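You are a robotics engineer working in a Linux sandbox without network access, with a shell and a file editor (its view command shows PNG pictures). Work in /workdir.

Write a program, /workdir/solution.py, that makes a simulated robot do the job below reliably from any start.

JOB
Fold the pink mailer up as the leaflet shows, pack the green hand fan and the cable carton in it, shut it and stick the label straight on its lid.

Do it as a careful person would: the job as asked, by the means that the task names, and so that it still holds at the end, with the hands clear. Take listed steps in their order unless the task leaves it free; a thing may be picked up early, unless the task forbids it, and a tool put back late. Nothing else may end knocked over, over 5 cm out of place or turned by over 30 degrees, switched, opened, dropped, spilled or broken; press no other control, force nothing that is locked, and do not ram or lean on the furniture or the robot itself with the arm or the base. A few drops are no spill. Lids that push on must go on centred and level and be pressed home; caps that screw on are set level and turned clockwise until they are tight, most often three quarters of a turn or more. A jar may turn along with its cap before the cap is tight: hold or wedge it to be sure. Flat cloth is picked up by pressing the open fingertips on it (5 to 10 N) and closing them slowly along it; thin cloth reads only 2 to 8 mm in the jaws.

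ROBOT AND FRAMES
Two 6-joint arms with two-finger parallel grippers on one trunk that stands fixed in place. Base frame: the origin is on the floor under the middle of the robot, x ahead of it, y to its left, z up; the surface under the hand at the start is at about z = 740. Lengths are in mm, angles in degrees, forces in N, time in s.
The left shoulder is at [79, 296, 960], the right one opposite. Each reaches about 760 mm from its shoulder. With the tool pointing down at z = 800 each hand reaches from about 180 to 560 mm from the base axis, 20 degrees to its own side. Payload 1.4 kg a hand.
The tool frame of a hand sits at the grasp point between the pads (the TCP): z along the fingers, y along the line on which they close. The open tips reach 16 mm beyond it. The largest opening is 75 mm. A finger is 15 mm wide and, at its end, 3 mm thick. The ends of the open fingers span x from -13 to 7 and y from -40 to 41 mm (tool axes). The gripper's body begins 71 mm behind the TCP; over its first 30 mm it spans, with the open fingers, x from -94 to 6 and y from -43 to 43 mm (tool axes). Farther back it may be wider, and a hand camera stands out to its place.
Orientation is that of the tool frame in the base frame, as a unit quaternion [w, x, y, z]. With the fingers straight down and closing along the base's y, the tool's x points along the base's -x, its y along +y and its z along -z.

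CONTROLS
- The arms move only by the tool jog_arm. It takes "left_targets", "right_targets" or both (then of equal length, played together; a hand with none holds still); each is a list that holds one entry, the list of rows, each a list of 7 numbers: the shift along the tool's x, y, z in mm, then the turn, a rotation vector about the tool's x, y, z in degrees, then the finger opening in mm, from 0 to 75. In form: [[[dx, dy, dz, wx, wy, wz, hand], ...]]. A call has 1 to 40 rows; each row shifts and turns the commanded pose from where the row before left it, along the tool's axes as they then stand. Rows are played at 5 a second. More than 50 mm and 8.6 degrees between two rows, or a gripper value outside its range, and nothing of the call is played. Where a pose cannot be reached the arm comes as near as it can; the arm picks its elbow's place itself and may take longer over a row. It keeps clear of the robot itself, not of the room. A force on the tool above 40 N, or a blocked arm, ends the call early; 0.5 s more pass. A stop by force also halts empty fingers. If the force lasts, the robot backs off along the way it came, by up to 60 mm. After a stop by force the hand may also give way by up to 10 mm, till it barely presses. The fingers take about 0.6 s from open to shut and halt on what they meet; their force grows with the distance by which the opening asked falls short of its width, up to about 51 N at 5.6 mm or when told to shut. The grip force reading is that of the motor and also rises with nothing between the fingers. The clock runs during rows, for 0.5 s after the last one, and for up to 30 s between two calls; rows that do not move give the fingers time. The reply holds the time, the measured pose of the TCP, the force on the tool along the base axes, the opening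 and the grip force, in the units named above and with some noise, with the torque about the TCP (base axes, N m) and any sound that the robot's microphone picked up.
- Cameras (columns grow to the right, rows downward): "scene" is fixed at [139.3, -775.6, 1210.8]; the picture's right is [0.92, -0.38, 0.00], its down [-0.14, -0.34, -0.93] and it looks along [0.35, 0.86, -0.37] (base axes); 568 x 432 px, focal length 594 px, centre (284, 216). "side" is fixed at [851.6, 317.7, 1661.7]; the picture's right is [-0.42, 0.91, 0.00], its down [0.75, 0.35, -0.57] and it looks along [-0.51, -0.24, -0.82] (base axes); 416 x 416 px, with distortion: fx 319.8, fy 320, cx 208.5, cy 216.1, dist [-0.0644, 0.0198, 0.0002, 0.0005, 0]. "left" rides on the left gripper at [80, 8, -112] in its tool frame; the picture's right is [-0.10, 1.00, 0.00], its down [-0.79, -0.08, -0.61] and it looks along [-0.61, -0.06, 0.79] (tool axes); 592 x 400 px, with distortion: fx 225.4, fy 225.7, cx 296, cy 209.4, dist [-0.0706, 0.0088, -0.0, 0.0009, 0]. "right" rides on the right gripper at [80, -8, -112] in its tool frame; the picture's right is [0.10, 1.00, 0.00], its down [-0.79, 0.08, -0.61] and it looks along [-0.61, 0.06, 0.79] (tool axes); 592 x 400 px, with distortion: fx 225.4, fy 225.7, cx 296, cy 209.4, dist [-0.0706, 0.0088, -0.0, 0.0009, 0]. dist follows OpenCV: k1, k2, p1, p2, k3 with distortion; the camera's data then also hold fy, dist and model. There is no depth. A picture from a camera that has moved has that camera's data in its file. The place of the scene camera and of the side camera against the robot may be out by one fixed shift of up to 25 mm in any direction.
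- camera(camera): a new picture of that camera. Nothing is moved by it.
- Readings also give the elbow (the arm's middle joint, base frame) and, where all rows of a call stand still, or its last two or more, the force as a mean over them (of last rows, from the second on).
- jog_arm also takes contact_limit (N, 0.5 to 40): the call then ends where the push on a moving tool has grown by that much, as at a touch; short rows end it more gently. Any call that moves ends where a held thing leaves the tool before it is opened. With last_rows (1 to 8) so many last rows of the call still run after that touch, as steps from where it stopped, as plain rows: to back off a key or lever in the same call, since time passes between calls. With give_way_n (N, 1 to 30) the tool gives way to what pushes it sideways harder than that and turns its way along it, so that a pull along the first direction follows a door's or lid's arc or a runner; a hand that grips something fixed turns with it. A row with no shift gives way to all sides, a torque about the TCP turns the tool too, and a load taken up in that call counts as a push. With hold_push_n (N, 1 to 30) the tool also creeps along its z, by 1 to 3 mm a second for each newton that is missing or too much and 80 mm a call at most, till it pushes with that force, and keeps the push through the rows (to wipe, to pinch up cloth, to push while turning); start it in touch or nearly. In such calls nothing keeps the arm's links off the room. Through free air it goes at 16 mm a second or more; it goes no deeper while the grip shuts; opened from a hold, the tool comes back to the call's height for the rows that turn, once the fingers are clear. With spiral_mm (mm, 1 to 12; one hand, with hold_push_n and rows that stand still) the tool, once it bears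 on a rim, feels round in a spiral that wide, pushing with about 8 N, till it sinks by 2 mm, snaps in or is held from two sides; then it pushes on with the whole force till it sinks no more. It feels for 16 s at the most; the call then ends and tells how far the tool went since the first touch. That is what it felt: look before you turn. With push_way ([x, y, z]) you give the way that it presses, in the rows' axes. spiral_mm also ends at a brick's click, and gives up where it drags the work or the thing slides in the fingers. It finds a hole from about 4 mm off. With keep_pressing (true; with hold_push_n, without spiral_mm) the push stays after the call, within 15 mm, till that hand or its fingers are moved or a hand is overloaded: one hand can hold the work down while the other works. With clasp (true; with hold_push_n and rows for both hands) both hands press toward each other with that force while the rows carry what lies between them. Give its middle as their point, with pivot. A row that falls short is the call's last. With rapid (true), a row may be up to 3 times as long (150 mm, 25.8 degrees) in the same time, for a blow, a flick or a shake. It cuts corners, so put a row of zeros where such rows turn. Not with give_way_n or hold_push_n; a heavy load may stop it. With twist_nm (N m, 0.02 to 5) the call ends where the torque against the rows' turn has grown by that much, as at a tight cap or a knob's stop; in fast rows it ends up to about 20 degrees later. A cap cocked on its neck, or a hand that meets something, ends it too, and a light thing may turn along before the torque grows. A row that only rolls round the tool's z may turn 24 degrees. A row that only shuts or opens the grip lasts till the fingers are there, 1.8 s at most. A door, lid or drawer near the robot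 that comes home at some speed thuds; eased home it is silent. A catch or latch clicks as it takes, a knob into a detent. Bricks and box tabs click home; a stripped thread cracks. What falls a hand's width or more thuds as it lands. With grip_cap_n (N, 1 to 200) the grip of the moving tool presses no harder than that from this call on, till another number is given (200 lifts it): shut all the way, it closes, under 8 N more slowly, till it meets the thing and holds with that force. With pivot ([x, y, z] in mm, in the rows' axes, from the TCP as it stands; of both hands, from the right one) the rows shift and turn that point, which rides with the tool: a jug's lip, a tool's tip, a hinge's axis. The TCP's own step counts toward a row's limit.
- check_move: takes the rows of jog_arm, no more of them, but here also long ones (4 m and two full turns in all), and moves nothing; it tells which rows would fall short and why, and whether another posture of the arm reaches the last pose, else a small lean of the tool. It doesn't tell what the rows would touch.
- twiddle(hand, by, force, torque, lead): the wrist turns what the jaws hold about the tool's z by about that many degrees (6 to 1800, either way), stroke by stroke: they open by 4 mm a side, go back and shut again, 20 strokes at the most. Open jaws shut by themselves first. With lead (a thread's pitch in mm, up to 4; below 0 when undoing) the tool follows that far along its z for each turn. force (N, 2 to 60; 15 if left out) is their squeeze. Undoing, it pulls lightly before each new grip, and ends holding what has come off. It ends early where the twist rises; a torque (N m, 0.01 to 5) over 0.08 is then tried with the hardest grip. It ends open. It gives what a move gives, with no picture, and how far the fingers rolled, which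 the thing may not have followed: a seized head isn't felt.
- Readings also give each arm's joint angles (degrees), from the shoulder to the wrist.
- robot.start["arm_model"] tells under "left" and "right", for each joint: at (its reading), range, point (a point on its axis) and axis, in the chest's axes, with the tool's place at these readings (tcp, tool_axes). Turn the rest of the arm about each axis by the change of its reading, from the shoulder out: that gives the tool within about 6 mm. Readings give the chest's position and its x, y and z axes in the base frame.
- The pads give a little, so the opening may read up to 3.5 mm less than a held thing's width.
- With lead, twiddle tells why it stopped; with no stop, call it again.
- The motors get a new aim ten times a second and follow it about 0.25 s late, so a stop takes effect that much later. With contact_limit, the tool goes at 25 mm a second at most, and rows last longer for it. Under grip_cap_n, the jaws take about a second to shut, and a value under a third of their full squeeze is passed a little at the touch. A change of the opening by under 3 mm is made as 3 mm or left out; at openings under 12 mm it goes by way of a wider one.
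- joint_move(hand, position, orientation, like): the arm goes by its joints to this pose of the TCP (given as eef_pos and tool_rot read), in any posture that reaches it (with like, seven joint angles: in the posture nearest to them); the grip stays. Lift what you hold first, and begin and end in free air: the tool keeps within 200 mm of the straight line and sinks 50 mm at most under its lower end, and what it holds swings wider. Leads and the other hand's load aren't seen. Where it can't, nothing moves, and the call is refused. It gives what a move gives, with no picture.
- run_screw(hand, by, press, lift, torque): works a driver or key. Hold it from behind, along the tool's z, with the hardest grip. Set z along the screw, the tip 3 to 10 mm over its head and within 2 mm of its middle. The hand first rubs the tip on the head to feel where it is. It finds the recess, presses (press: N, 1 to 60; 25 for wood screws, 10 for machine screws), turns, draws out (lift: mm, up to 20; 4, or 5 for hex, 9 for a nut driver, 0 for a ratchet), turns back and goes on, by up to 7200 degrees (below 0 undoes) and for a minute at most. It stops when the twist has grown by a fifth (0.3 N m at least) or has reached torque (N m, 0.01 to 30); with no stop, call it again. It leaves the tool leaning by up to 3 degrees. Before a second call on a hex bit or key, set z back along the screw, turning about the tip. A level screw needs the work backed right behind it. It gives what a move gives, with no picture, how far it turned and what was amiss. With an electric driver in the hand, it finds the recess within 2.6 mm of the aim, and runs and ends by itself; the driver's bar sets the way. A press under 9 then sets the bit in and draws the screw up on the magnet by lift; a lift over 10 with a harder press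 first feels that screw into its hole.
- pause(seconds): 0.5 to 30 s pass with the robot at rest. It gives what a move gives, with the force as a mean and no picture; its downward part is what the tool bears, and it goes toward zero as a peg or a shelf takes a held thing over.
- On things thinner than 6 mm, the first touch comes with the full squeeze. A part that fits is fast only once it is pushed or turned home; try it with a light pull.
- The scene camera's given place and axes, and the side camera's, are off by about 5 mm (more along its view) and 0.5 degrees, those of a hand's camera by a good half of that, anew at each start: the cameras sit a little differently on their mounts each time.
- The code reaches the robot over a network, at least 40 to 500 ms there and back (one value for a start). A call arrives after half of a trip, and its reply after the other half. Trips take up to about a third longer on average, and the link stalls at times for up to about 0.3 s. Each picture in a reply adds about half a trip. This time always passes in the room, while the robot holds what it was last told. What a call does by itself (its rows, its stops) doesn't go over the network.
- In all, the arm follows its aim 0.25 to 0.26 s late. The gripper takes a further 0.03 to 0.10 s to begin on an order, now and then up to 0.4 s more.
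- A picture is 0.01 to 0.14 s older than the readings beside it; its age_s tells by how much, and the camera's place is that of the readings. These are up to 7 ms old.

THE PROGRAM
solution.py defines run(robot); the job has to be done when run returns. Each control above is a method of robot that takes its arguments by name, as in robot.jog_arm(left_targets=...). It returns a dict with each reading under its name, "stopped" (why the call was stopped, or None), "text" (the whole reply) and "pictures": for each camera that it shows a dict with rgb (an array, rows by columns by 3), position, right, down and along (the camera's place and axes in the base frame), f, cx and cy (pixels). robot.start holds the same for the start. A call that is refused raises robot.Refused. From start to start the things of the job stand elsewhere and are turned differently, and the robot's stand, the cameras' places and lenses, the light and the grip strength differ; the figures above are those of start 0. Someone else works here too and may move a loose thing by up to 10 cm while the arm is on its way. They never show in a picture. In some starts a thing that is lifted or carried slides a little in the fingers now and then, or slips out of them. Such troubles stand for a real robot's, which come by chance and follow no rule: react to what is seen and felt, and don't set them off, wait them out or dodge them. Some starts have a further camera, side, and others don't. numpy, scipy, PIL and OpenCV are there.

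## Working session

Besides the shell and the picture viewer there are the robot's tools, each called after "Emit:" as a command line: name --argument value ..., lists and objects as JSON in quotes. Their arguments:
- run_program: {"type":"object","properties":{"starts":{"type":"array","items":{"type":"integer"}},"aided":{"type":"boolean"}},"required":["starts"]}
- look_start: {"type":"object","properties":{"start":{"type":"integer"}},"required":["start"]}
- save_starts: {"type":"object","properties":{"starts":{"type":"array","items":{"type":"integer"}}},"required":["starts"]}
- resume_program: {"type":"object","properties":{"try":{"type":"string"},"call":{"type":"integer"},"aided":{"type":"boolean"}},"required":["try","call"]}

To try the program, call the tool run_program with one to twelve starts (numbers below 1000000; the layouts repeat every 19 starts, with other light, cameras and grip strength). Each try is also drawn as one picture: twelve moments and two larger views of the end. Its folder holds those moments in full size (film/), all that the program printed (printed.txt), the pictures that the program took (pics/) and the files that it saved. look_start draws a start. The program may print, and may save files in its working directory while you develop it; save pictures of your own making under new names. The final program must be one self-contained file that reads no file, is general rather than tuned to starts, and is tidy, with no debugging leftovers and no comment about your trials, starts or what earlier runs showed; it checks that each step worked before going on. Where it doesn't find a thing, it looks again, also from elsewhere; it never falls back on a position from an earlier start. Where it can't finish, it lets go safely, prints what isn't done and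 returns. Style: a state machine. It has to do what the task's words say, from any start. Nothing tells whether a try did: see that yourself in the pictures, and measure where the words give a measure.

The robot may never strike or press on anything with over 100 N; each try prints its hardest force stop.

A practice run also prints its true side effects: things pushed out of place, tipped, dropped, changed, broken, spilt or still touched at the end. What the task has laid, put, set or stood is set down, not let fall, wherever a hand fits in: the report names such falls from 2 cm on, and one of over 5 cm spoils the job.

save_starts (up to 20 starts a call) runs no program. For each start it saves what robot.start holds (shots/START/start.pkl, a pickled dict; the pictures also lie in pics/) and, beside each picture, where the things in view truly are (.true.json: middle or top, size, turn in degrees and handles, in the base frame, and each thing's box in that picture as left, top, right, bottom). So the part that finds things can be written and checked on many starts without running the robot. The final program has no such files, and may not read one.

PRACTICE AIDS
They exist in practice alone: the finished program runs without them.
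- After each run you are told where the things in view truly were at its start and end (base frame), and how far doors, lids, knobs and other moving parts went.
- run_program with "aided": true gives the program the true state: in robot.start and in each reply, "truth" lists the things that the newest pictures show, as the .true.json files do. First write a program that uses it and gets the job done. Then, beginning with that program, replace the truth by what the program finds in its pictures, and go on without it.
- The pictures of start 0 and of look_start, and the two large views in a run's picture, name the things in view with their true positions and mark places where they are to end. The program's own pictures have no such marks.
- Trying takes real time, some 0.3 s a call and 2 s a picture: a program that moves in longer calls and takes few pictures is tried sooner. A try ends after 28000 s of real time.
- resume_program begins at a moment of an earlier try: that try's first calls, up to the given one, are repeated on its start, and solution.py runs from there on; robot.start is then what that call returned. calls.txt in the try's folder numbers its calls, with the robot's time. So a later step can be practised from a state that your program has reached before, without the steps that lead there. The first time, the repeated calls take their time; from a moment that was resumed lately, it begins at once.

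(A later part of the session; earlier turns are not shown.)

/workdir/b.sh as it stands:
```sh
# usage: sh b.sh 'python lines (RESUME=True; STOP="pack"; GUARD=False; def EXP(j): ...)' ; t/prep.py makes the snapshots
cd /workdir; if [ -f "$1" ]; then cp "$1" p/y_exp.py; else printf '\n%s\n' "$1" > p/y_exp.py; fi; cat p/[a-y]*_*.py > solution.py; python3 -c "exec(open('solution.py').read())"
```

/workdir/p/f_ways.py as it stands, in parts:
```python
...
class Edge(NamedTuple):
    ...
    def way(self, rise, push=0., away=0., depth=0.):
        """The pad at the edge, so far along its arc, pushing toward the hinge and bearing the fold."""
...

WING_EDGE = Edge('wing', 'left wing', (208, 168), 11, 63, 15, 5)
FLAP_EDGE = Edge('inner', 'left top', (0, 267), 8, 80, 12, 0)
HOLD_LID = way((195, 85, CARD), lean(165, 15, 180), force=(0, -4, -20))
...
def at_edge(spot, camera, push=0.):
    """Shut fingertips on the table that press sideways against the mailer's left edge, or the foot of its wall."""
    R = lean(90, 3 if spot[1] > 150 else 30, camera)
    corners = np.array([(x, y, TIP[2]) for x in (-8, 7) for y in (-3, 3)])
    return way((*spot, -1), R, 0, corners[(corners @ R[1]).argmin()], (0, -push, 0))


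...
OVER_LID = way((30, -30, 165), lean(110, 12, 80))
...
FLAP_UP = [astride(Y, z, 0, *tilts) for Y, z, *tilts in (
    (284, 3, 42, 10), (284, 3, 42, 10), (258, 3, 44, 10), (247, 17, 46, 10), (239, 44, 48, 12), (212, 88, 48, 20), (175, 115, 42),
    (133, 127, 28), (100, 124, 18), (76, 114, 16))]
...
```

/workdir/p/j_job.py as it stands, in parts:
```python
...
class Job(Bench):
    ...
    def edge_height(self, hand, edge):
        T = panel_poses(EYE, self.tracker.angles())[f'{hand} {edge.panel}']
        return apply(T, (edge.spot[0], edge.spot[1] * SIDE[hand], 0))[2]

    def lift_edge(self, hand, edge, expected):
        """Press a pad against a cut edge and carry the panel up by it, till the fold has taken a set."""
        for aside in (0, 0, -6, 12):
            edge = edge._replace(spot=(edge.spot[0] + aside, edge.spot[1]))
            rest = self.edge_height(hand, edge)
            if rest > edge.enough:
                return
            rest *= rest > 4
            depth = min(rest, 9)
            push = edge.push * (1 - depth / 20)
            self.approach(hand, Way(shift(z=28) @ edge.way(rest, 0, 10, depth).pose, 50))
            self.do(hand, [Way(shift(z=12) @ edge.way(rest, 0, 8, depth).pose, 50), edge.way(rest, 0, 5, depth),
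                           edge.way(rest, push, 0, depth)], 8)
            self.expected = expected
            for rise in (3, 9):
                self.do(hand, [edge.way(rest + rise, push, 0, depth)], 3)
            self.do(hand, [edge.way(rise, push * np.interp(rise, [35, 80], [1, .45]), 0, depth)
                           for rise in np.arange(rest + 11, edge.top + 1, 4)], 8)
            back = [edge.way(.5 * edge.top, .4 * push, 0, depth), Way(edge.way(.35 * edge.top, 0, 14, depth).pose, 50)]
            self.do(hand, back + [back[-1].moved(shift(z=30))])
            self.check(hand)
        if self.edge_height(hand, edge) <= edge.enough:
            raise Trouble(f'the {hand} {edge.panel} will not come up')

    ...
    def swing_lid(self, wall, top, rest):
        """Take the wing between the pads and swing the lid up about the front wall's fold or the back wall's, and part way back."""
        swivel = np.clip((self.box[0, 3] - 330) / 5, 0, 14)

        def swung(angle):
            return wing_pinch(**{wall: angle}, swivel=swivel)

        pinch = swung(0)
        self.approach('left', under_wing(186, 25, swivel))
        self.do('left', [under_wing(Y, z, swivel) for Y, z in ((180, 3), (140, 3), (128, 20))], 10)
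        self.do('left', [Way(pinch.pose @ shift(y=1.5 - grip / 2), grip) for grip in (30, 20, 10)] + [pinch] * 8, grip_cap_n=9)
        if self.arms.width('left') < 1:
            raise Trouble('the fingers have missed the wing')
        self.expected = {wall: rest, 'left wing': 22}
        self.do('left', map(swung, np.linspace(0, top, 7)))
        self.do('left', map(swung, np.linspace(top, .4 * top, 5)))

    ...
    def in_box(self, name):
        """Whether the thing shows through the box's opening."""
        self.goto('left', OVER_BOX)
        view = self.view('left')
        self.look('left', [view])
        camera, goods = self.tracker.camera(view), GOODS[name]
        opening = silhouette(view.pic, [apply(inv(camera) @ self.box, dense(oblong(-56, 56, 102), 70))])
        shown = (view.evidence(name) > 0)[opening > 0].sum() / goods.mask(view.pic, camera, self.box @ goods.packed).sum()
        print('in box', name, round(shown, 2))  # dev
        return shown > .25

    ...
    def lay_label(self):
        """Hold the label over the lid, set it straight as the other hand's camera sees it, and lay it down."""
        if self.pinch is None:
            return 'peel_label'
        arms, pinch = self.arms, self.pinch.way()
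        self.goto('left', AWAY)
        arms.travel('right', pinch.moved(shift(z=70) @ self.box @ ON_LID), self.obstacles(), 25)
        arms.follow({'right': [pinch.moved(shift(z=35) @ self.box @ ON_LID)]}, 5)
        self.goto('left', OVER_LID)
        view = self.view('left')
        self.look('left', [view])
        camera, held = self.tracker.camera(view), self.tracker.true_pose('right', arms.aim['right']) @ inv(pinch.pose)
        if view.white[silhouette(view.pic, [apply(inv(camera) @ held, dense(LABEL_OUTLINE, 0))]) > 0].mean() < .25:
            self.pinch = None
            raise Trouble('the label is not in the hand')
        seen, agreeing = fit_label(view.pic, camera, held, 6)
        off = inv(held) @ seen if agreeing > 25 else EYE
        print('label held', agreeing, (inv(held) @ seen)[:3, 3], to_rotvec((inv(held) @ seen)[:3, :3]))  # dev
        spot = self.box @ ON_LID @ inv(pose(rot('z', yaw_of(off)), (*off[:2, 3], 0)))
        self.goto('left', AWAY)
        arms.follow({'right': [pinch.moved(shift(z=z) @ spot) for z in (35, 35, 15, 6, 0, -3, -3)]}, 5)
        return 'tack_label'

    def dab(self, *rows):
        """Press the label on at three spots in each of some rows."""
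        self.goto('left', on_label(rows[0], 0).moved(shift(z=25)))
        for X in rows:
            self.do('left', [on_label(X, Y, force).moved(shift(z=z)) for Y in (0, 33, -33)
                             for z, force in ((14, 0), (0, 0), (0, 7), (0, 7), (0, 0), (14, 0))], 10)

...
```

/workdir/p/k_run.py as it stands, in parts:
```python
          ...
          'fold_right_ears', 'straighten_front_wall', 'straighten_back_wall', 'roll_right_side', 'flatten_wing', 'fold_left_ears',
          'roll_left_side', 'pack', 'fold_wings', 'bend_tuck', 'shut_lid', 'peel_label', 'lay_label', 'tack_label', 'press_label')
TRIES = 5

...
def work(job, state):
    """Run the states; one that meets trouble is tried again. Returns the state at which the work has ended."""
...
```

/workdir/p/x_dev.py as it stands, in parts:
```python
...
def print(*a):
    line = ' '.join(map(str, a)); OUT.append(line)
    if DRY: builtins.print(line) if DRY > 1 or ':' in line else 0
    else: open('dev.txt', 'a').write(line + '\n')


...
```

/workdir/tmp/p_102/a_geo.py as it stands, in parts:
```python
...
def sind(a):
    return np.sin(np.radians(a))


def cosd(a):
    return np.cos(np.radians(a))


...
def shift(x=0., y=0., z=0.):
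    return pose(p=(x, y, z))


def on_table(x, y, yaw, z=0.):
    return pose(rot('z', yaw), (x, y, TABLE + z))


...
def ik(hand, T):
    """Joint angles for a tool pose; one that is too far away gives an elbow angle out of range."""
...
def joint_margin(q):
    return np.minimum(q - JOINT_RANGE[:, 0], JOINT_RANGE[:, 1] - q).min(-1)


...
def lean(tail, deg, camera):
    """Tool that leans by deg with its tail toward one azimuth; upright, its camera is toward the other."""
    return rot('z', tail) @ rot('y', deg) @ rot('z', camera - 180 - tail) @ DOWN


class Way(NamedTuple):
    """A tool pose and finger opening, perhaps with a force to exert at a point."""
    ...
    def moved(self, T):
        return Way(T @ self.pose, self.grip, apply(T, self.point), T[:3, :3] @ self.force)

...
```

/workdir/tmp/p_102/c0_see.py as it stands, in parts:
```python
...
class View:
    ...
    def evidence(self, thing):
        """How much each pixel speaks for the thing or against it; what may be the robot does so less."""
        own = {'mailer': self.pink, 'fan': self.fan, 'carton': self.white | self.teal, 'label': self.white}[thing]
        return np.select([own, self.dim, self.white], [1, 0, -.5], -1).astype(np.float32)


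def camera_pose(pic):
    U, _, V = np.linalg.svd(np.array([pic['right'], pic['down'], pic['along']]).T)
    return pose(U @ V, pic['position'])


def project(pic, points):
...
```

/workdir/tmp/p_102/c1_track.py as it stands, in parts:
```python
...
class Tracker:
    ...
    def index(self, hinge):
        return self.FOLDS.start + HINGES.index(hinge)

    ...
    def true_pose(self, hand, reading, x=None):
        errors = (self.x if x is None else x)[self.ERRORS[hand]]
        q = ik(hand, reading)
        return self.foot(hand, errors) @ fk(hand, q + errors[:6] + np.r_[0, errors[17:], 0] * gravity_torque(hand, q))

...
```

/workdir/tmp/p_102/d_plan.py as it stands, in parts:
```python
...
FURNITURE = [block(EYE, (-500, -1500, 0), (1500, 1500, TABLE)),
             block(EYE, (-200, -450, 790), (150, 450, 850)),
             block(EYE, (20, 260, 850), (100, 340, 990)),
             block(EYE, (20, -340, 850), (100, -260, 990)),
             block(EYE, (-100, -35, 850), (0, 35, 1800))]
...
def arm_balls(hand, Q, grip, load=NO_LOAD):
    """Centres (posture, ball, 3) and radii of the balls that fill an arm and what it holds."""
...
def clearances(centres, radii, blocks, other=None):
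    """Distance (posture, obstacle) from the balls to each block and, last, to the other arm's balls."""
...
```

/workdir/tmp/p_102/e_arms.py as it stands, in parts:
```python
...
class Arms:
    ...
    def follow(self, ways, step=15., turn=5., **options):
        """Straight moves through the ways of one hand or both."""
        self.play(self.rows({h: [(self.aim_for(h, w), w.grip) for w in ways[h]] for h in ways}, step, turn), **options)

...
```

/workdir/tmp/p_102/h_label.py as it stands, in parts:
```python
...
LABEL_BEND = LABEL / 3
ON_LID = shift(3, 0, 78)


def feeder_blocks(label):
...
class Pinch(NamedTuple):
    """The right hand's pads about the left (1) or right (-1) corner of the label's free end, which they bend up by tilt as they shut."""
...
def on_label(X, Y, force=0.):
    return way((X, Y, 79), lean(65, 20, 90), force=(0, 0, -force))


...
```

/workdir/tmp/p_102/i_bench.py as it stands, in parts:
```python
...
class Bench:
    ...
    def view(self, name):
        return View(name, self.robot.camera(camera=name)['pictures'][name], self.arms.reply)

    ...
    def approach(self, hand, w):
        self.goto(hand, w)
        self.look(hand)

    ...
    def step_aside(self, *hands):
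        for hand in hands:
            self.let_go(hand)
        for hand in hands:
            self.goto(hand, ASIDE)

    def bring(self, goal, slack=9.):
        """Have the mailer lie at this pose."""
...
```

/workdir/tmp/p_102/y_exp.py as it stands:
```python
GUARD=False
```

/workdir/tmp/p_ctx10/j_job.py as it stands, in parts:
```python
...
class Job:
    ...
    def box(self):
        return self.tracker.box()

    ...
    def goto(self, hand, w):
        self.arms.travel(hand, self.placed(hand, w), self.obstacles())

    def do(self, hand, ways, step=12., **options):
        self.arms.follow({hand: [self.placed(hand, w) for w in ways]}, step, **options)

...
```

```bash
cd /workdir; python3 - <<'E'
import re
def sub(f,a,b,n=1):
    s=open(f).read(); assert s.count(a)>=1,(f,a); open(f,'w').write(s.replace(a,b) if n==0 else s.replace(a,b,n))
sub('p/c0_see.py','''        return np.select([own, self.dim, self.white], [1, 0, -.5], -1).astype(np.float32)
''','''        return np.select([own, self.dim, self.white], [1, 0, -.5], -1).astype(np.float32)

    def contents(self, thing, opening):
        """The pixels in the box's opening that show a thing, tinted as it is by the card round it."""
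        green = (self.redness < -.02) & ~self.teal & opening
        pale = (self.redness < .55 * np.median(self.redness[opening & self.pink])) & (self.light > 50) & opening & ~green
        return green if thing == 'fan' else cv2.morphologyEx(np.uint8(pale), cv2.MORPH_OPEN, np.ones((9, 9))) > 0
''')
sub('p/j_job.py','''        shown = (view.evidence(name) > 0)[opening > 0].sum() / goods''','''        shown = view.contents(name, opening > 0).sum() / goods''')
sub('p/j_job.py','return shown > .25','return shown > .42')
sub('p/j_job.py','''        for aside in (0, 0, -6, 12):
            edge = edge._replace(spot=(edge.spot[0] + aside, edge.spot[1]))
            rest = self.edge_height(hand, edge)
            if rest > edge.enough:
                return
''','''        for aside in (0, 0, -6, 12):
            rest = self.edge_height(hand, edge)
            if rest > edge.enough:
                return
            edge = edge._replace(spot=(edge.spot[0] + aside, edge.spot[1]), enough=.9 * edge.enough)
''')
sub('p/f_ways.py',"(208, 168), 11, 63, 15, 5)","(208, 168), 11, 63, 20.5, 5)")
sub('p/f_ways.py',"(0, 267), 8, 80, 12, 0)","(0, 267), 8, 80, 17.5, 0)")
sub('p/f_ways.py',"(284, 3, 42, 10), (284, 3, 42, 10), (258, 3, 44, 10)","(284, 5, 42, 10), (284, 5, 42, 10), (258, 5, 44, 10)")
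sub('p/j_job.py',"((180, 3), (140, 3), (128, 20))","((180, 5), (140, 5), (128, 20))")
sub('p/f_ways.py','''    """Shut fingertips on the table that press sideways against the mailer's left edge, or the foot of its wall."""
    R = lean(90, 3 if spot[1] > 150 else 30, camera)
''','''    """Shut fingertips that press sideways against the mailer's left edge on the table, or against the foot of its wall."""
    tilt, z = (3, -1) if spot[1] > 150 else (30, 14)
    R = lean(90, tilt, camera)
''')
sub('p/f_ways.py',"return way((*spot, -1), R, 0,","return way((*spot, z), R, 0,")
sub('p/h_label.py','''ON_LID = shift(3, 0, 78)
''','''ON_LID = shift(3, 0, 78)
HOLD_TOP = way((12, 92, 79), lean(90, 20, 90), 66, force=(0, 0, -18))
''')
s=open('p/j_job.py').read()
a=s.index("    def dab(self, *rows):"); b=s.index("        self.goto('left', OVER_LID)\n        view = self.view('left')\n        self.step_aside('left')")
s=s[:a]+'''    def dab(self, spots):
        self.goto('left', on_label(*spots[0]).moved(shift(z=25)))
        self.do('left', [on_label(X, Y, force).moved(shift(z=z)) for X, Y in spots
                         for z, force in ((14, 0), (0, 0), (0, 7), (0, 7), (0, 0), (14, 0))], 10)

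    def tack_label(self):
        """Press the label's far end on while its near end is still held."""
        self.dab([(33, 0), (33, 33)])
        return 'release_label'

    def release_label(self):
        """Hold the box down, and draw the fingers off the label's glue."""
        pinch, self.pinch = self.pinch, None
        if pinch is not None:
            resting = Way(HOLD_TOP.pose, HOLD_TOP.grip)
            self.goto('left', resting.moved(shift(z=20)))
            self.do('left', [resting, HOLD_TOP], 10)
            free = Way(self.tracker.true_pose('right', self.arms.aim['right']) @ shift(y=-4 * pinch.corner), 10)
            for steps in ([(0, 0, 0)] * 4, [(-15, 0, 2), (-40, 0, 8)], [(-45, 0, 35)]):
                self.arms.follow({'right': [free.moved(shift(*self.box[:3, :3] @ step)) for step in steps]}, 5)
            self.do('left', [resting, resting.moved(shift(z=30))], 10)
        return 'press_label'

    def press_label(self):
        self.step_aside('right')
        self.bring(self.stations['far'], 50)
        self.approach('left', OVER_LID)
        self.dab([(X, Y) for X in (33, 0, -33) for Y in (0, 33, -33)][2:])
'''+s[b:]
open('p/j_job.py','w').write(s)
sub('p/k_run.py',"""'peel_label', 'lay_label', 'tack_label', 'press_label')""","""'peel_label', 'lay_label', 'tack_label',
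          'release_label', 'press_label')""")
E
cat > tmp/e3.py <<'E'
RESUME=True; GUARD=False
def finish_peel(j):
    pinch=Pinch(32,0,1); label=j.feeder; arms=j.arms
    arms.follow({'right': [pinch.way(0, *key).moved(label) for key in ((10, 0), (10, 0), (20, 3), (20, 3), (20, 20), (20, 20))]}, 4, 3)
    arms.follow({'right': [pinch.way(0, *key).moved(label) for key in ((10, 50), (0, 75))]}, 8, 3)
    j.pinch=pinch
def EXP(j):
    finish_peel(j); j.stations['far']=on_table(371,10,0)
    return work(j,'lay_label')
E
sh b.sh tmp/e3.py; cd t; python3 ib2.py | cut -c1-170
```

```text
102_start100 0.17 old 0.16 new 0.00 fan 0.87 | 0.17 old 0.92 new 0.86 fan 0.69
102_start101 0.19 old 0.67 new 0.28 fan 0.69 | 0.18 old 0.29 new 0.59 fan 0.79
102_start103 0.20 old 0.00 new 0.00 fan 0.83 | 0.19 old 0.19 new 0.89 fan 0.63 | 0.19 old 0.25 new 0.92 fan 0.63
102_start104 0.17 old 0.01 new 0.00 fan 0.88 | 0.17 old 0.92 new 0.90 fan 0.68
102_start105 0.15 old 0.00 new 0.00 fan 0.89 | 0.15 old 0.76 new 0.69 fan 0.75
102_start106 0.16 old 0.02 new 0.00 fan 0.88 | 0.16 old 0.95 new 0.91 fan 0.69
102_start111 0.19 old 0.00 new 0.00 fan 0.86 | 0.18 old 0.60 new 0.95 fan 0.63
102_start112 0.15 old 0.00 new 0.00 fan 0.90 | 0.15 old 0.97 new 0.98 fan 0.69
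102_start95 0.17 old 0.01 new 0.00 fan 0.89 | 0.16 old 0.39 new 0.72 fan 0.72
102_start96 0.16 old 0.02 new 0.00 fan 0.87 | 0.16 old 0.01 new 0.00 fan 0.89 | 0.16 old 0.69 new 0.61 fan 0.81
102_start98 0.16 old 0.00 new 0.00 fan 0.89 | 0.16 old 0.90 new 0.90 fan 0.72
102_start99 0.16 old 0.00 new 0.00 fan 0.89 | 0.16 old 0.90 new 0.85 fan 0.67
100_start76 
100_start78 0.13 old 0.02 new 0.00 fan 0.90 | 0.13 old 0.85 new 0.72 fan 0.78
100_start79 0.15 old 0.00 new 0.00 fan 0.89 | 0.15 old 0.88 new 0.88 fan 0.71
100_start82 
100_start83 0.14 old 0.00 new 0.00 fan 0.90 | 0.14 old 0.80 new 0.73 fan 0.77
100_start85 0.15 old 0.01 new 0.00 fan 0.89 | 0.15 old 0.94 new 0.94 fan 0.68
100_start86 0.17 old 0.00 new 0.00 fan 0.88 | 0.17 old 1.01 new 1.04 fan 0.69
100_start88 0.16 old 0.02 new 0.00 fan 0.88 | 0.16 old 0.89 new 0.87 fan 0.70
100_start89 
100_start90 0.17 old 0.01 new 0.00 fan 0.87 | 0.16 old 0.87 new 0.87 fan 0.71
100_start91 0.17 old 0.00 new 0.00 fan 0.87 | 0.17 old 0.83 new 0.78 fan 0.73
100_start94 0.18 old 0.00 new 0.00 fan 0.88 | 0.18 old 0.75 new 0.99 fan 0.66
```

Emit:
resume_program --try "102_start100" --call 570 --aided true

```text
start 100: the program ran to its end; ended at 947 s after 51 calls; force stops 0; side effects: none; picture: runs/104_start100/film.png
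truly, at the start (base frame, mm): pink mailer middle [414.0, -67.0, 741.0], turned -100.0 degrees; green hand fan middle [458.0, 382.0, 761.0], turned 167.0 degrees; pink mailer inside top [418.0, -68.0, 743.0], turned -100.0 degrees; cable carton middle [573.0, 234.0, 749.0], turned 67.0 degrees; label middle [588.0, -370.0, 815.0], turned -75.0 degrees; pink mailer left front ear middle [342.0, 85.0, 741.0], turned to -0.0 degrees (shut 90.0, open 0.0); pink mailer right front ear middle [294.0, -186.0, 741.0], turned to -0.0 degrees (shut 90.0, open 0.0); pink mailer front wall middle [317.0, -50.0, 741.0], turned to 0.0 degrees (shut 90.0, open 0.0); pink mailer left wall top middle [447.0, 122.0, 741.0], turned to 0.0 degrees (shut 90.0, open 0.0); pink mailer left outer wall middle [440.0, 82.0, 741.0], turned to 0.0 degrees (shut 90.0, open 0.0); pink mailer left inner wall middle [454.0, 161.0, 741.0], turned to 0.0 degrees (shut 90.0, open 0.0); pink mailer right outer wall middle [387.0, -216.0, 741.0], turned to -0.0 degrees (shut 90.0, open 0.0); pink mailer right wall top middle [380.0, -256.0, 741.0], turned to 0.0 degrees (shut 90.0, open 0.0); pink mailer right inner wall middle [373.0, -296.0, 741.0], turned to 0.0 degrees (shut 90.0, open 0.0); pink mailer right back ear middle [486.0, -220.0, 741.0], turned to 0.0 degrees (shut 90.0, open 0.0); pink mailer left back ear middle [534.0, 51.0, 741.0], turned to 0.0 degrees (shut 90.0, open 0.0)
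truly, at the end (base frame, mm): label middle [384.0, 15.0, 820.0], turned -92.0 degrees; pink mailer left wall top middle [383.0, 122.0, 816.0], turned to 91.1 degrees (shut 90.0, open 0.0); pink mailer right wall top middle [377.0, -99.0, 817.0], turned to 90.1 degrees (shut 90.0, open 0.0); pink mailer left outer wall middle [383.0, 125.0, 779.0], turned to 89.6 degrees (shut 90.0, open 0.0); pink mailer right outer wall middle [377.0, -102.0, 779.0], turned to 89.6 degrees (shut 90.0, open 0.0); pink mailer right lid wing middle [377.0, -89.0, 790.0], turned to 92.4 degrees (shut 90.0, open 0.0); pink mailer right inner wall middle [377.0, -95.0, 780.0], turned to 89.3 degrees (shut 90.0, open 0.0); pink mailer lid middle [380.0, 11.0, 818.0], turned to 87.7 degrees (shut 90.0, open 0.0); pink mailer tuck flap middle [321.0, 13.0, 785.0], turned to 92.0 degrees (shut 90.0, open 0.0); pink mailer back wall middle [441.0, 10.0, 779.0], turned to 90.9 degrees (shut 90.0, open 0.0); pink mailer front wall middle [318.0, 13.0, 779.0], turned to 89.3 degrees (shut 90.0, open 0.0); label feeder middle [620.0, -361.0, 777.0], turned -75.0 degrees
truly, parts that move: pink mailer left front ear turns from 90 (shut) to 0 (open) degrees: -0 at the start, -0 to -0 on the way, -0 at the end; pink mailer right front ear turns from 90 (shut) to 0 (open) degrees: -0 at the start, -0 to -0 on the way, -0 at the end; pink mailer front wall turns from 90 (shut) to 0 (open) degrees: 0 at the start, 0 to 89.4 on the way, 89.3 at the end; pink mailer left wall top turns from 90 (shut) to 0 (open) degrees: 0 at the start, 0 to 91.2 on the way, 91.1 at the end; pink mailer left outer wall turns from 90 (shut) to 0 (open) degrees: 0 at the start, 0 to 89.6 on the way, 89.6 at the end;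 pink mailer left inner wall turns from 90 (shut) to 0 (open) degrees: 0 at the start, 0 to 0 on the way, 0 at the end; pink mailer right outer wall turns from 90 (shut) to 0 (open) degrees: -0 at the start, -0 to 89.6 on the way, 89.6 at the end; pink mailer right wall top turns from 90 (shut) to 0 (open) degrees: 0 at the start, 0 to 90.3 on the way, 90.1 at the end
done press_label t=946 0 troubles
```

```bash
cd /workdir; cat runs/104_start100/dev.txt | cut -c1-200; sh b.sh 'GUARD=False'; (time RAND=100 python3 t/dry.py 0,1,2,3,4,5,6,7,8,9,10,11,12,13,14,15,16,17,18) 2>&1 | tail -40 | cut -c1-200
```

```text
from /workdir/tmp/snaps/102_100_361.pkl 0.32
#363 == lay_label t=860 box[380.  11.  -1.] err[-2.6 -3.4 -0.3]
label held 60 [-4.  -0.8 -9. ] [ 1.7 28.8  0.4]
#370 == tack_label t=880 box[380.  11.  -1.] err[-3.2 -4.5 -0.3]
#372 == release_label t=890 box[380.  11.  -1.] err[-3.2 -4.5 -0.3]?
#378 == press_label t=904 box[380.  11.  -1.] err[-3.2 -4.5 -0.3]?
label on lid 64 [2.2 4.3 2.3] [ 0.3  1.  -0.4]
#388 end box[380.  11.  -1.] err[-3.5 -4.8 -0.3]?
fan?[ 1.  5. 24.] yaw178 tilt4 carton?[11. 53. 40.] yaw-180 tilt4 label[ 4.  4. 80.] yaw-91 tilt1
done press_label t=658 0 troubles
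  edge 136.0 [array([320.,  10.]), array([320.,  10.]), array([371.,  70.])] park fan [290. 480.] 60 38.3404 park carton [510. 420.] -90 41.5144 grip (32, 12, -1) [371.  70.] 20
--- 10
done press_label t=704 0 troubles
  edge 272.0 [array([320.,  10.]), array([382.,  10.]), array([371.,  10.])] park fan [510. 420.] -30 42.02 park carton [350. 440.] 180 22.92 grip (32, -18, 1) [375.5  17.1] 1
   pull q1 -9 l
   release_label hand 4 
--- 11
done press_label t=654 0 troubles
  edge 172.0 [array([320.,  10.]), array([320.,  10.]), array([371.,  10.])] park fan [410. 460.] 0 36.6832 park carton [610. 380.] 0 47.4972 grip (32, 0, -1) [371.  10.] 20
--- 12
done press_label t=672 0 troubles
  edge 148.0 [array([320.,  10.]), array([320.,  10.]), array([371.,  60.])] park fan [230. 400.] 90 34.38 park carton [530. 400.] 0 38.2 grip (32, 6, -1) [371.  60.] 20
--- 13
done press_label t=651 0 troubles
  edge 144.0 [array([320.,  10.]), array([320.,  10.]), array([371.,  20.])] park fan [550. 420.] 0 38.2 park carton [230. 360.] 90 38.3404 grip (32, 0, 1) [366.2  16.9] 0
   pick plate -9 l
   put plate 4 l
--- 14
done press_label t=664 0 troubles
  edge 116.0 [array([320.,  10.]), array([320.,  10.]), array([371.,  40.])] park fan [250. 440.] 60 42.02 park carton [510. 400.] -90 38.2 grip (32, -6, 1) [364.7  40.1] 0
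--- 15
done press_label t=670 0 troubles
  edge 220.0 [array([320.,  10.]), array([330.,  10.]), array([371.,  10.])] park carton [510. 380.] -90 38.2 park fan [310. 420.] 30 7.64 grip (32, 0, 1) [376.2  14.1] 1
   roll_side goods -0 l
--- 16
done press_label t=650 0 troubles
  edge 132.0 [array([320.,  10.]), array([320.,  10.]), array([371.,  40.])] park carton [230. 380.] -90 41.5144 park fan [550. 420.] 60 41.5144 grip (32, -12, 1) [377.8  38.8] -1
--- 17
done press_label t=684 0 troubles
  edge 232.0 [array([320.,  10.]), array([342.,  10.]), array([371., 130.])] park fan [510. 520.] 90 38.2 park carton [370. 580.] 180 42.02 grip (32, 0, 1) [371.4 137.5] -3
   lay_label q1 -0 r
   release_label q1 -0 r
--- 18
done press_label t=653 0 troubles
  edge 180.0 [array([320.,  10.]), array([320.,  10.]), array([371., 130.])] park fan [270. 520.] 90 38.2 park carton [550. 460.] -150 36.6832 grip (32, 12, 1) [363.2 126.3] 1

real	8m17.920s
user	8m11.479s
sys	0m6.343s
```

```bash
cd /workdir/t; cat > ht.py <<'E'
from v import *
import glob
exec(''.join(open(f).read() for f in sorted(glob.glob('/workdir/p/[a-k]*_*.py'))))
cases=[(Pinch(32,0,1),(376,10,0)),(Pinch(32,-18,1),(376,10,0)),(Pinch(32,-30,1),(376,10,0)),(Pinch(32,12,1),(363,126,0)),(Pinch(32,0,1),(371,137,-3)),(Pinch(32,6,-1),(401,80,20)),(Pinch(32,0,-1),(371,10,20)),(Pinch(32,12,-1),(371,70,20))]
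def gap(w,p,b):
    B=on_table(*b); out=[]
    ql=ik('left',B@w.pose); c,r=arm_balls('left',ql,w.grip)
    for s in ((0,0,0),(-40,0,8),(-45,0,35)):
        q=ik('right',B@shift(*s)@ON_LID@p.way().pose); out.append(clearances(*arm_balls('right',q,10),FURNITURE,(c,r))[0,-1])
    return min(out), joint_margin(ql)
for name,w in [('now',HOLD_TOP)]+[(f'{X} {Y} {a} {t}',way((X,Y,79),lean(a,t,a),66)) for X,Y,a,t in ((18,92,90,20),(18,92,90,30),(18,92,90,40),(18,90,75,30),(18,90,75,40),(18,90,105,30),(18,88,60,40))]+[('dab0',on_label(33,0)),('dab33',on_label(33,33)),('dab-33',on_label(33,-33))]:
    g=[gap(w,*c) for c in cases]; print(f'{name:14}',np.round([x[0] for x in g]),np.round([float(np.min(x[1])) for x in g]))
E
python3 ht.py
```

```text
now            [21.  6. -5. 28. 21. 73. 66. 76.] [50. 50. 50. 40. 34. 57. 57. 51.]
18 92 90 20    [27. 12. -0. 32. 27. 76. 69. 78.] [49. 49. 49. 39. 34. 56. 58. 52.]
18 92 90 30    [29.  8. -4. 38. 29. 92. 84. 95.] [55. 55. 55. 34. 28. 51. 49. 44.]
18 92 90 40    [ 31.   7.  -9.  42.  31.  96.  87. 106.] [51. 51. 51. 28. 22. 45. 40. 37.]
18 90 75 30    [28. 15. -0. 34. 28. 87. 78. 96.] [37. 37. 37. 17. 12. 49. 54. 50.]
18 90 75 40    [ 33.  14.  -2.  42.  33.  97.  87. 108.] [33. 33. 33. 10.  4. 45. 48. 46.]
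18 90 105 30   [24.  5. -4. 34. 24. 87. 81. 91.] [60. 60. 60. 51. 46. 47. 46. 40.]
18 88 60 40    [ 35.  22.  10.  44.  35. 102.  90. 114.] [ 14.  14.  14.  -7. -11.  26.  42.  29.]
dab0           [57. 58. 59. 57. 57. 59. 58. 59.] [29. 29. 29. 35. 33. 39. 41. 43.]
dab33          [55. 54. 53. 55. 55. 72. 71. 72.] [31. 31. 31. 35. 32. 41. 44. 45.]
dab-33         [71. 73. 73. 70. 71. 55. 55. 55.] [26. 26. 26. 35. 33. 36. 37. 41.]
```

```bash
cd /workdir/t; sed -i '/^for name,w in/,$d' ht.py; cat >> ht.py <<'E'
res=[]
for a in range(30,200,15):
  for t in (10,20,30):
    for grip in (46,62):
      d=np.array([sind(a),-cosd(a)])*(grip/2+1.5)
      X=52-abs(d[0]); 
      for Y in (102-abs(d[1]),):
        if Y-abs(d[1])<58: continue
        w=way((X,Y,79),lean(a,t,a),grip); g=[gap(w,*c) for c in cases]
        res.append((min(x[0] for x in g[:2]+g[3:]),min(float(np.min(x[1])) for x in g),a,t,grip,round(X),round(Y),np.round([x[0] for x in g])))
for r in sorted(res,key=lambda r:-min(r[0],2*r[1]))[:14]: print(np.round(r[:2]),*r[2:])
E
python3 ht.py
```

```text
[37. 44.] 120 10 46 31 90 [44. 37. 31. 48. 44. 85. 84. 85.]
[33. 43.] 105 10 46 28 96 [44. 33. 26. 45. 44. 78. 78. 79.]
[33. 17.] 75 20 46 28 96 [40. 33. 19. 45. 40. 92. 86. 93.]
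[31. 37.] 90 10 46 28 102 [42. 31. 19. 44. 42. 77. 75. 79.]
[31. 51.] 120 20 46 31 90 [41. 31. 25. 48. 41. 92. 91. 92.]
[30. 23.] 75 10 46 28 96 [35. 30. 21. 38. 35. 74. 70. 75.]
[28. 49.] 105 20 46 28 96 [44. 28. 17. 50. 44. 93. 91. 93.]
[27. 32.] 90 20 46 28 102 [46. 27. 14. 52. 46. 94. 89. 96.]
[25. 26.] 90 30 46 28 102 [ 50.  25.   8.  58.  50. 111. 104. 112.]
[25. 44.] 135 10 46 35 85 [35. 25. 16. 48. 35. 90. 90. 90.]
[23. 44.] 120 10 62 24 86 [31. 23. 17. 33. 31. 72. 72. 72.]
[33. 11.] 75 30 46 28 96 [ 47.  33.  17.  53.  47. 107.  98. 111.]
[21. 40.] 120 30 46 31 90 [37. 21. 11. 47. 37. 98. 98. 99.]
[20. 51.] 120 20 62 24 86 [27. 20. 14. 34. 27. 80. 79. 80.]
```

```bash
cd /workdir; sed -i 's/^HOLD_TOP = .*/HOLD_TOP = way((29, 90, 79), lean(110, 12, 110), 50, force=(0, 0, -20))/' p/h_label.py; sh b.sh 'GUARD=False'; cp -r p tmp/p_105
```

```text
(no output)
```

Emit:
run_program --starts '[114,116,119,121,122,124,126,127,128,129,131,132]' --aided true

```text
start 114: the program ran to its end; ended at 1087 s after 768 calls; force stops 0; side effects: none; picture: runs/105_start114/film.png
truly, at the start (base frame, mm): pink mailer middle [327.0, -46.0, 741.0], turned -95.0 degrees; green hand fan middle [279.0, 425.0, 761.0], turned 143.0 degrees; pink mailer inside top [331.0, -46.0, 743.0], turned -95.0 degrees; cable carton middle [506.0, 403.0, 749.0], turned -171.0 degrees; label middle [492.0, -310.0, 815.0], turned -108.0 degrees; pink mailer left inner wall middle [348.0, 185.0, 741.0], turned to 0.0 degrees (shut 90.0, open 0.0); pink mailer left wall top middle [344.0, 145.0, 741.0], turned to 0.0 degrees (shut 90.0, open 0.0); pink mailer front wall middle [228.0, -37.0, 741.0], turned to 0.0 degrees (shut 90.0, open 0.0); pink mailer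 right outer wall middle [313.0, -196.0, 741.0], turned to -0.0 degrees (shut 90.0, open 0.0); pink mailer right front ear middle [217.0, -174.0, 741.0], turned to -0.0 degrees (shut 90.0, open 0.0); pink mailer back wall middle [425.0, -55.0, 741.0], turned to -0.0 degrees (shut 90.0, open 0.0); pink mailer left outer wall middle [341.0, 104.0, 741.0], turned to 0.0 degrees (shut 90.0, open 0.0); pink mailer right back ear middle [411.0, -192.0, 741.0], turned to 0.0 degrees (shut 90.0, open 0.0); pink mailer right wall top middle [309.0, -237.0, 741.0], turned to 0.0 degrees (shut 90.0, open 0.0); pink mailer left front ear middle [242.0, 100.0, 741.0], turned to -0.0 degrees (shut 90.0, open 0.0); pink mailer right inner wall middle [305.0, -277.0, 741.0], turned to 0.0 degrees (shut 90.0, open 0.0)
truly, at the end (base frame, mm): label middle [296.0, 127.0, 860.0], turned -90.0 degrees; pink mailer left wall top middle [367.0, 240.0, 817.0], turned to 88.9 degrees (shut 90.0, open 0.0); pink mailer right wall top middle [366.0, 20.0, 817.0], turned to 87.0 degrees (shut 90.0, open 0.0); pink mailer left outer wall middle [367.0, 243.0, 779.0], turned to 89.6 degrees (shut 90.0, open 0.0); pink mailer left lid wing middle [369.0, 232.0, 786.0], turned to 89.2 degrees (shut 90.0, open 0.0); pink mailer right outer wall middle [366.0, 16.0, 779.0], turned to 89.6 degrees (shut 90.0, open 0.0); pink mailer left inner wall middle [367.0, 236.0, 780.0], turned to 90.5 degrees (shut 90.0, open 0.0); pink mailer right inner wall middle [366.0, 23.0, 780.0], turned to 92.4 degrees (shut 90.0, open 0.0); pink mailer right lid wing middle [368.0, 29.0, 786.0], turned to 92.3 degrees (shut 90.0, open 0.0); pink mailer lid middle [367.0, 130.0, 814.0], turned to 91.2 degrees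 (shut 90.0, open 0.0); pink mailer tuck flap middle [308.0, 130.0, 778.0], turned to 88.5 degrees (shut 90.0, open 0.0); pink mailer back wall middle [428.0, 130.0, 779.0], turned to 91.0 degrees (shut 90.0, open 0.0); pink mailer front wall middle [305.0, 130.0, 779.0], turned to 89.3 degrees (shut 90.0, open 0.0); label feeder middle [523.0, -320.0, 777.0], turned -108.0 degrees; mailer leaflet middle [761.0, -32.0, 873.0], turned -96.0 degrees
truly, parts that move: pink mailer left inner wall turns from 90 (shut) to 0 (open) degrees: 0 at the start, 0 to 107.4 on the way, 90.5 at the end; pink mailer left wall top turns from 90 (shut) to 0 (open) degrees: 0 at the start, 0 to 99.5 on the way, 88.9 at the end; pink mailer front wall turns from 90 (shut) to 0 (open) degrees: 0 at the start, 0 to 146.9 on the way, 89.3 at the end; pink mailer right outer wall turns from 90 (shut) to 0 (open) degrees: -0 at the start, -0.1 to 90.3 on the way, 89.6 at the end; pink mailer right front ear turns from 90 (shut) to 0 (open) degrees: -0 at the start, -24.4 to 151.2 on the way, 89.5 at the end; pink mailer back wall turns from 90 (shut) to 0 (open) degrees: -0 at the start, -1.2 to 149.6 on the way, 91 at the end; pink mailer left outer wall turns from 90 (shut) to 0 (open) degrees: 0 at the start, -0.1 to 90.3 on the way, 89.6 at the end; pink mailer right back ear turns from 90 (shut) to 0 (open) degrees: 0 at the start, -33 to 157.8 on the way, 90 at the end
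press_label press_label t=1086 5 troubles

start 116: the program ran to its end; ended at 1043 s after 598 calls; force stops 0; side effects: none; picture: runs/105_start116/film.png
truly, at the start (base frame, mm): pink mailer middle [318.0, -10.0, 741.0], turned -92.0 degrees; green hand fan middle [248.0, 391.0, 761.0], turned -166.0 degrees; pink mailer inside top [322.0, -10.0, 743.0], turned -92.0 degrees; cable carton middle [532.0, 304.0, 749.0], turned -173.0 degrees; label middle [503.0, -377.0, 815.0], turned -97.0 degrees; pink mailer left wall top middle [324.0, 182.0, 741.0], turned to 0.0 degrees (shut 90.0, open 0.0); pink mailer left inner wall middle [325.0, 222.0, 741.0], turned to 0.0 degrees (shut 90.0, open 0.0); pink mailer left outer wall middle [322.0, 141.0, 741.0], turned to 0.0 degrees (shut 90.0, open 0.0); pink mailer front wall middle [219.0, -7.0, 741.0], turned to 0.0 degrees (shut 90.0, open 0.0); pink mailer left back ear middle [420.0, 125.0, 741.0], turned to 0.0 degrees (shut 90.0, open 0.0); pink mailer right front ear middle [216.0, -144.0, 741.0], turned to -0.0 degrees (shut 90.0, open 0.0); pink mailer right outer wall middle [313.0, -160.0, 741.0], turned to -0.0 degrees (shut 90.0, open 0.0); pink mailer left front ear middle [224.0, 131.0, 741.0], turned to -0.0 degrees (shut 90.0, open 0.0); pink mailer right wall top middle [312.0, -201.0, 741.0], turned to 0.0 degrees (shut 90.0, open 0.0); pink mailer back wall middle [417.0, -12.0, 741.0], turned to -0.0 degrees (shut 90.0, open 0.0); pink mailer right back ear middle [412.0, -150.0, 741.0], turned to 0.0 degrees (shut 90.0, open 0.0)
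truly, at the end (base frame, mm): pink mailer middle [397.0, 82.0, 741.0], turned -93.0 degrees; label middle [402.0, 82.0, 820.0], turned -94.0 degrees; pink mailer right wall top middle [391.0, -28.0, 817.0], turned to 90.0 degrees (shut 90.0, open 0.0); pink mailer left wall top middle [404.0, 192.0, 816.0], turned to 91.2 degrees (shut 90.0, open 0.0); pink mailer right outer wall middle [391.0, -31.0, 779.0], turned to 89.6 degrees (shut 90.0, open 0.0); pink mailer left outer wall middle [404.0, 196.0, 779.0], turned to 89.6 degrees (shut 90.0, open 0.0); pink mailer right lid wing middle [391.0, -18.0, 790.0], turned to 93.9 degrees (shut 90.0, open 0.0); pink mailer left lid wing middle [403.0, 182.0, 790.0], turned to 93.5 degrees (shut 90.0, open 0.0); pink mailer right inner wall middle [391.0, -24.0, 780.0], turned to 89.4 degrees (shut 90.0, open 0.0); pink mailer lid middle [398.0, 82.0, 818.0], turned to 87.6 degrees (shut 90.0, open 0.0); pink mailer tuck flap middle [339.0, 86.0, 785.0], turned to 92.1 degrees (shut 90.0, open 0.0); pink mailer back wall middle [458.0, 79.0, 779.0], turned to 91.0 degrees (shut 90.0, open 0.0); pink mailer front wall middle [336.0, 86.0, 779.0], turned to 89.3 degrees (shut 90.0, open 0.0); label feeder middle [536.0, -381.0, 777.0], turned -97.0 degrees; mailer leaflet middle [773.0, -77.0, 873.0], turned -83.0 degrees
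truly, parts that move: pink mailer left wall top turns from 90 (shut) to 0 (open) degrees: 0 at the start, 0 to 99 on the way, 91.2 at the end; pink mailer left inner wall turns from 90 (shut) to 0 (open) degrees: 0 at the start, -0.2 to 109.4 on the way, 88.2 at the end; pink mailer left outer wall turns from 90 (shut) to 0 (open) degrees: 0 at the start, -0.1 to 90.3 on the way, 89.6 at the end; pink mailer front wall turns from 90 (shut) to 0 (open) degrees: 0 at the start, 0 to 144.6 on the way, 89.3 at the end; pink mailer left back ear turns from 90 (shut) to 0 (open) degrees: 0 at the start, -33.2 to 152.6 on the way, 89.5 at the end; pink mailer right front ear turns from 90 (shut) to 0 (open) degrees: -0 at the start, -18.4 to 153 on the way, 89.5 at the end; pink mailer right outer wall turns from 90 (shut) to 0 (open) degrees: -0 at the start, -0.1 to 90.3 on the way, 89.6 at the end; pink mailer left front ear turns from 90 (shut) to 0 (open) degrees: -0 at the start, -18.4 to 152.6 on the way, 89.5 at the end
done press_label t=1043 0 troubles

start 119: the program ran to its end; ended at 907 s after 615 calls; force stops 0; side effects: none; picture: runs/105_start119/film.png
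truly, at the start (base frame, mm): pink mailer middle [414.0, -67.0, 741.0], turned -100.0 degrees; green hand fan middle [458.0, 382.0, 761.0], turned 167.0 degrees; pink mailer inside top [418.0, -68.0, 743.0], turned -100.0 degrees; cable carton middle [573.0, 234.0, 749.0], turned 67.0 degrees; label middle [588.0, -370.0, 815.0], turned -75.0 degrees; pink mailer right outer wall middle [387.0, -216.0, 741.0], turned to -0.0 degrees (shut 90.0, open 0.0); pink mailer right front ear middle [294.0, -186.0, 741.0], turned to -0.0 degrees (shut 90.0, open 0.0); pink mailer right wall top middle [380.0, -256.0, 741.0], turned to 0.0 degrees (shut 90.0, open 0.0); pink mailer right inner wall middle [373.0, -296.0, 741.0], turned to 0.0 degrees (shut 90.0, open 0.0); pink mailer left front ear middle [342.0, 85.0, 741.0], turned to -0.0 degrees (shut 90.0, open 0.0); pink mailer front wall middle [317.0, -50.0, 741.0], turned to 0.0 degrees (shut 90.0, open 0.0); pink mailer right back ear middle [486.0, -220.0, 741.0], turned to 0.0 degrees (shut 90.0, open 0.0); pink mailer left wall top middle [447.0, 122.0, 741.0], turned to 0.0 degrees (shut 90.0, open 0.0); pink mailer left outer wall middle [440.0, 82.0, 741.0], turned to 0.0 degrees (shut 90.0, open 0.0); pink mailer left inner wall middle [454.0, 161.0, 741.0], turned to 0.0 degrees (shut 90.0, open 0.0); pink mailer back wall middle [512.0, -84.0, 741.0], turned to -0.0 degrees (shut 90.0, open 0.0)
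truly, at the end (base frame, mm): green hand fan middle [379.0, 16.0, 764.0], turned 178.0 degrees; label middle [386.0, 11.0, 820.0], turned -92.0 degrees; pink mailer left wall top middle [385.0, 120.0, 816.0], turned to 90.5 degrees (shut 90.0, open 0.0); pink mailer right wall top middle [378.0, -100.0, 817.0], turned to 88.9 degrees (shut 90.0, open 0.0); pink mailer left outer wall middle [385.0, 123.0, 779.0], turned to 89.6 degrees (shut 90.0, open 0.0); pink mailer right outer wall middle [378.0, -104.0, 779.0], turned to 89.6 degrees (shut 90.0, open 0.0); pink mailer right lid wing middle [378.0, -91.0, 790.0], turned to 92.5 degrees (shut 90.0, open 0.0); pink mailer right inner wall middle [379.0, -96.0, 780.0], turned to 90.5 degrees (shut 90.0, open 0.0); pink mailer lid middle [382.0, 10.0, 818.0], turned to 87.6 degrees (shut 90.0, open 0.0); pink mailer tuck flap middle [323.0, 12.0, 785.0], turned to 92.0 degrees (shut 90.0, open 0.0); pink mailer front wall middle [320.0, 12.0, 779.0], turned to 89.3 degrees (shut 90.0, open 0.0); pink mailer back wall middle [443.0, 8.0, 779.0], turned to 91.0 degrees (shut 90.0, open 0.0); label feeder middle [620.0, -361.0, 777.0], turned -75.0 degrees
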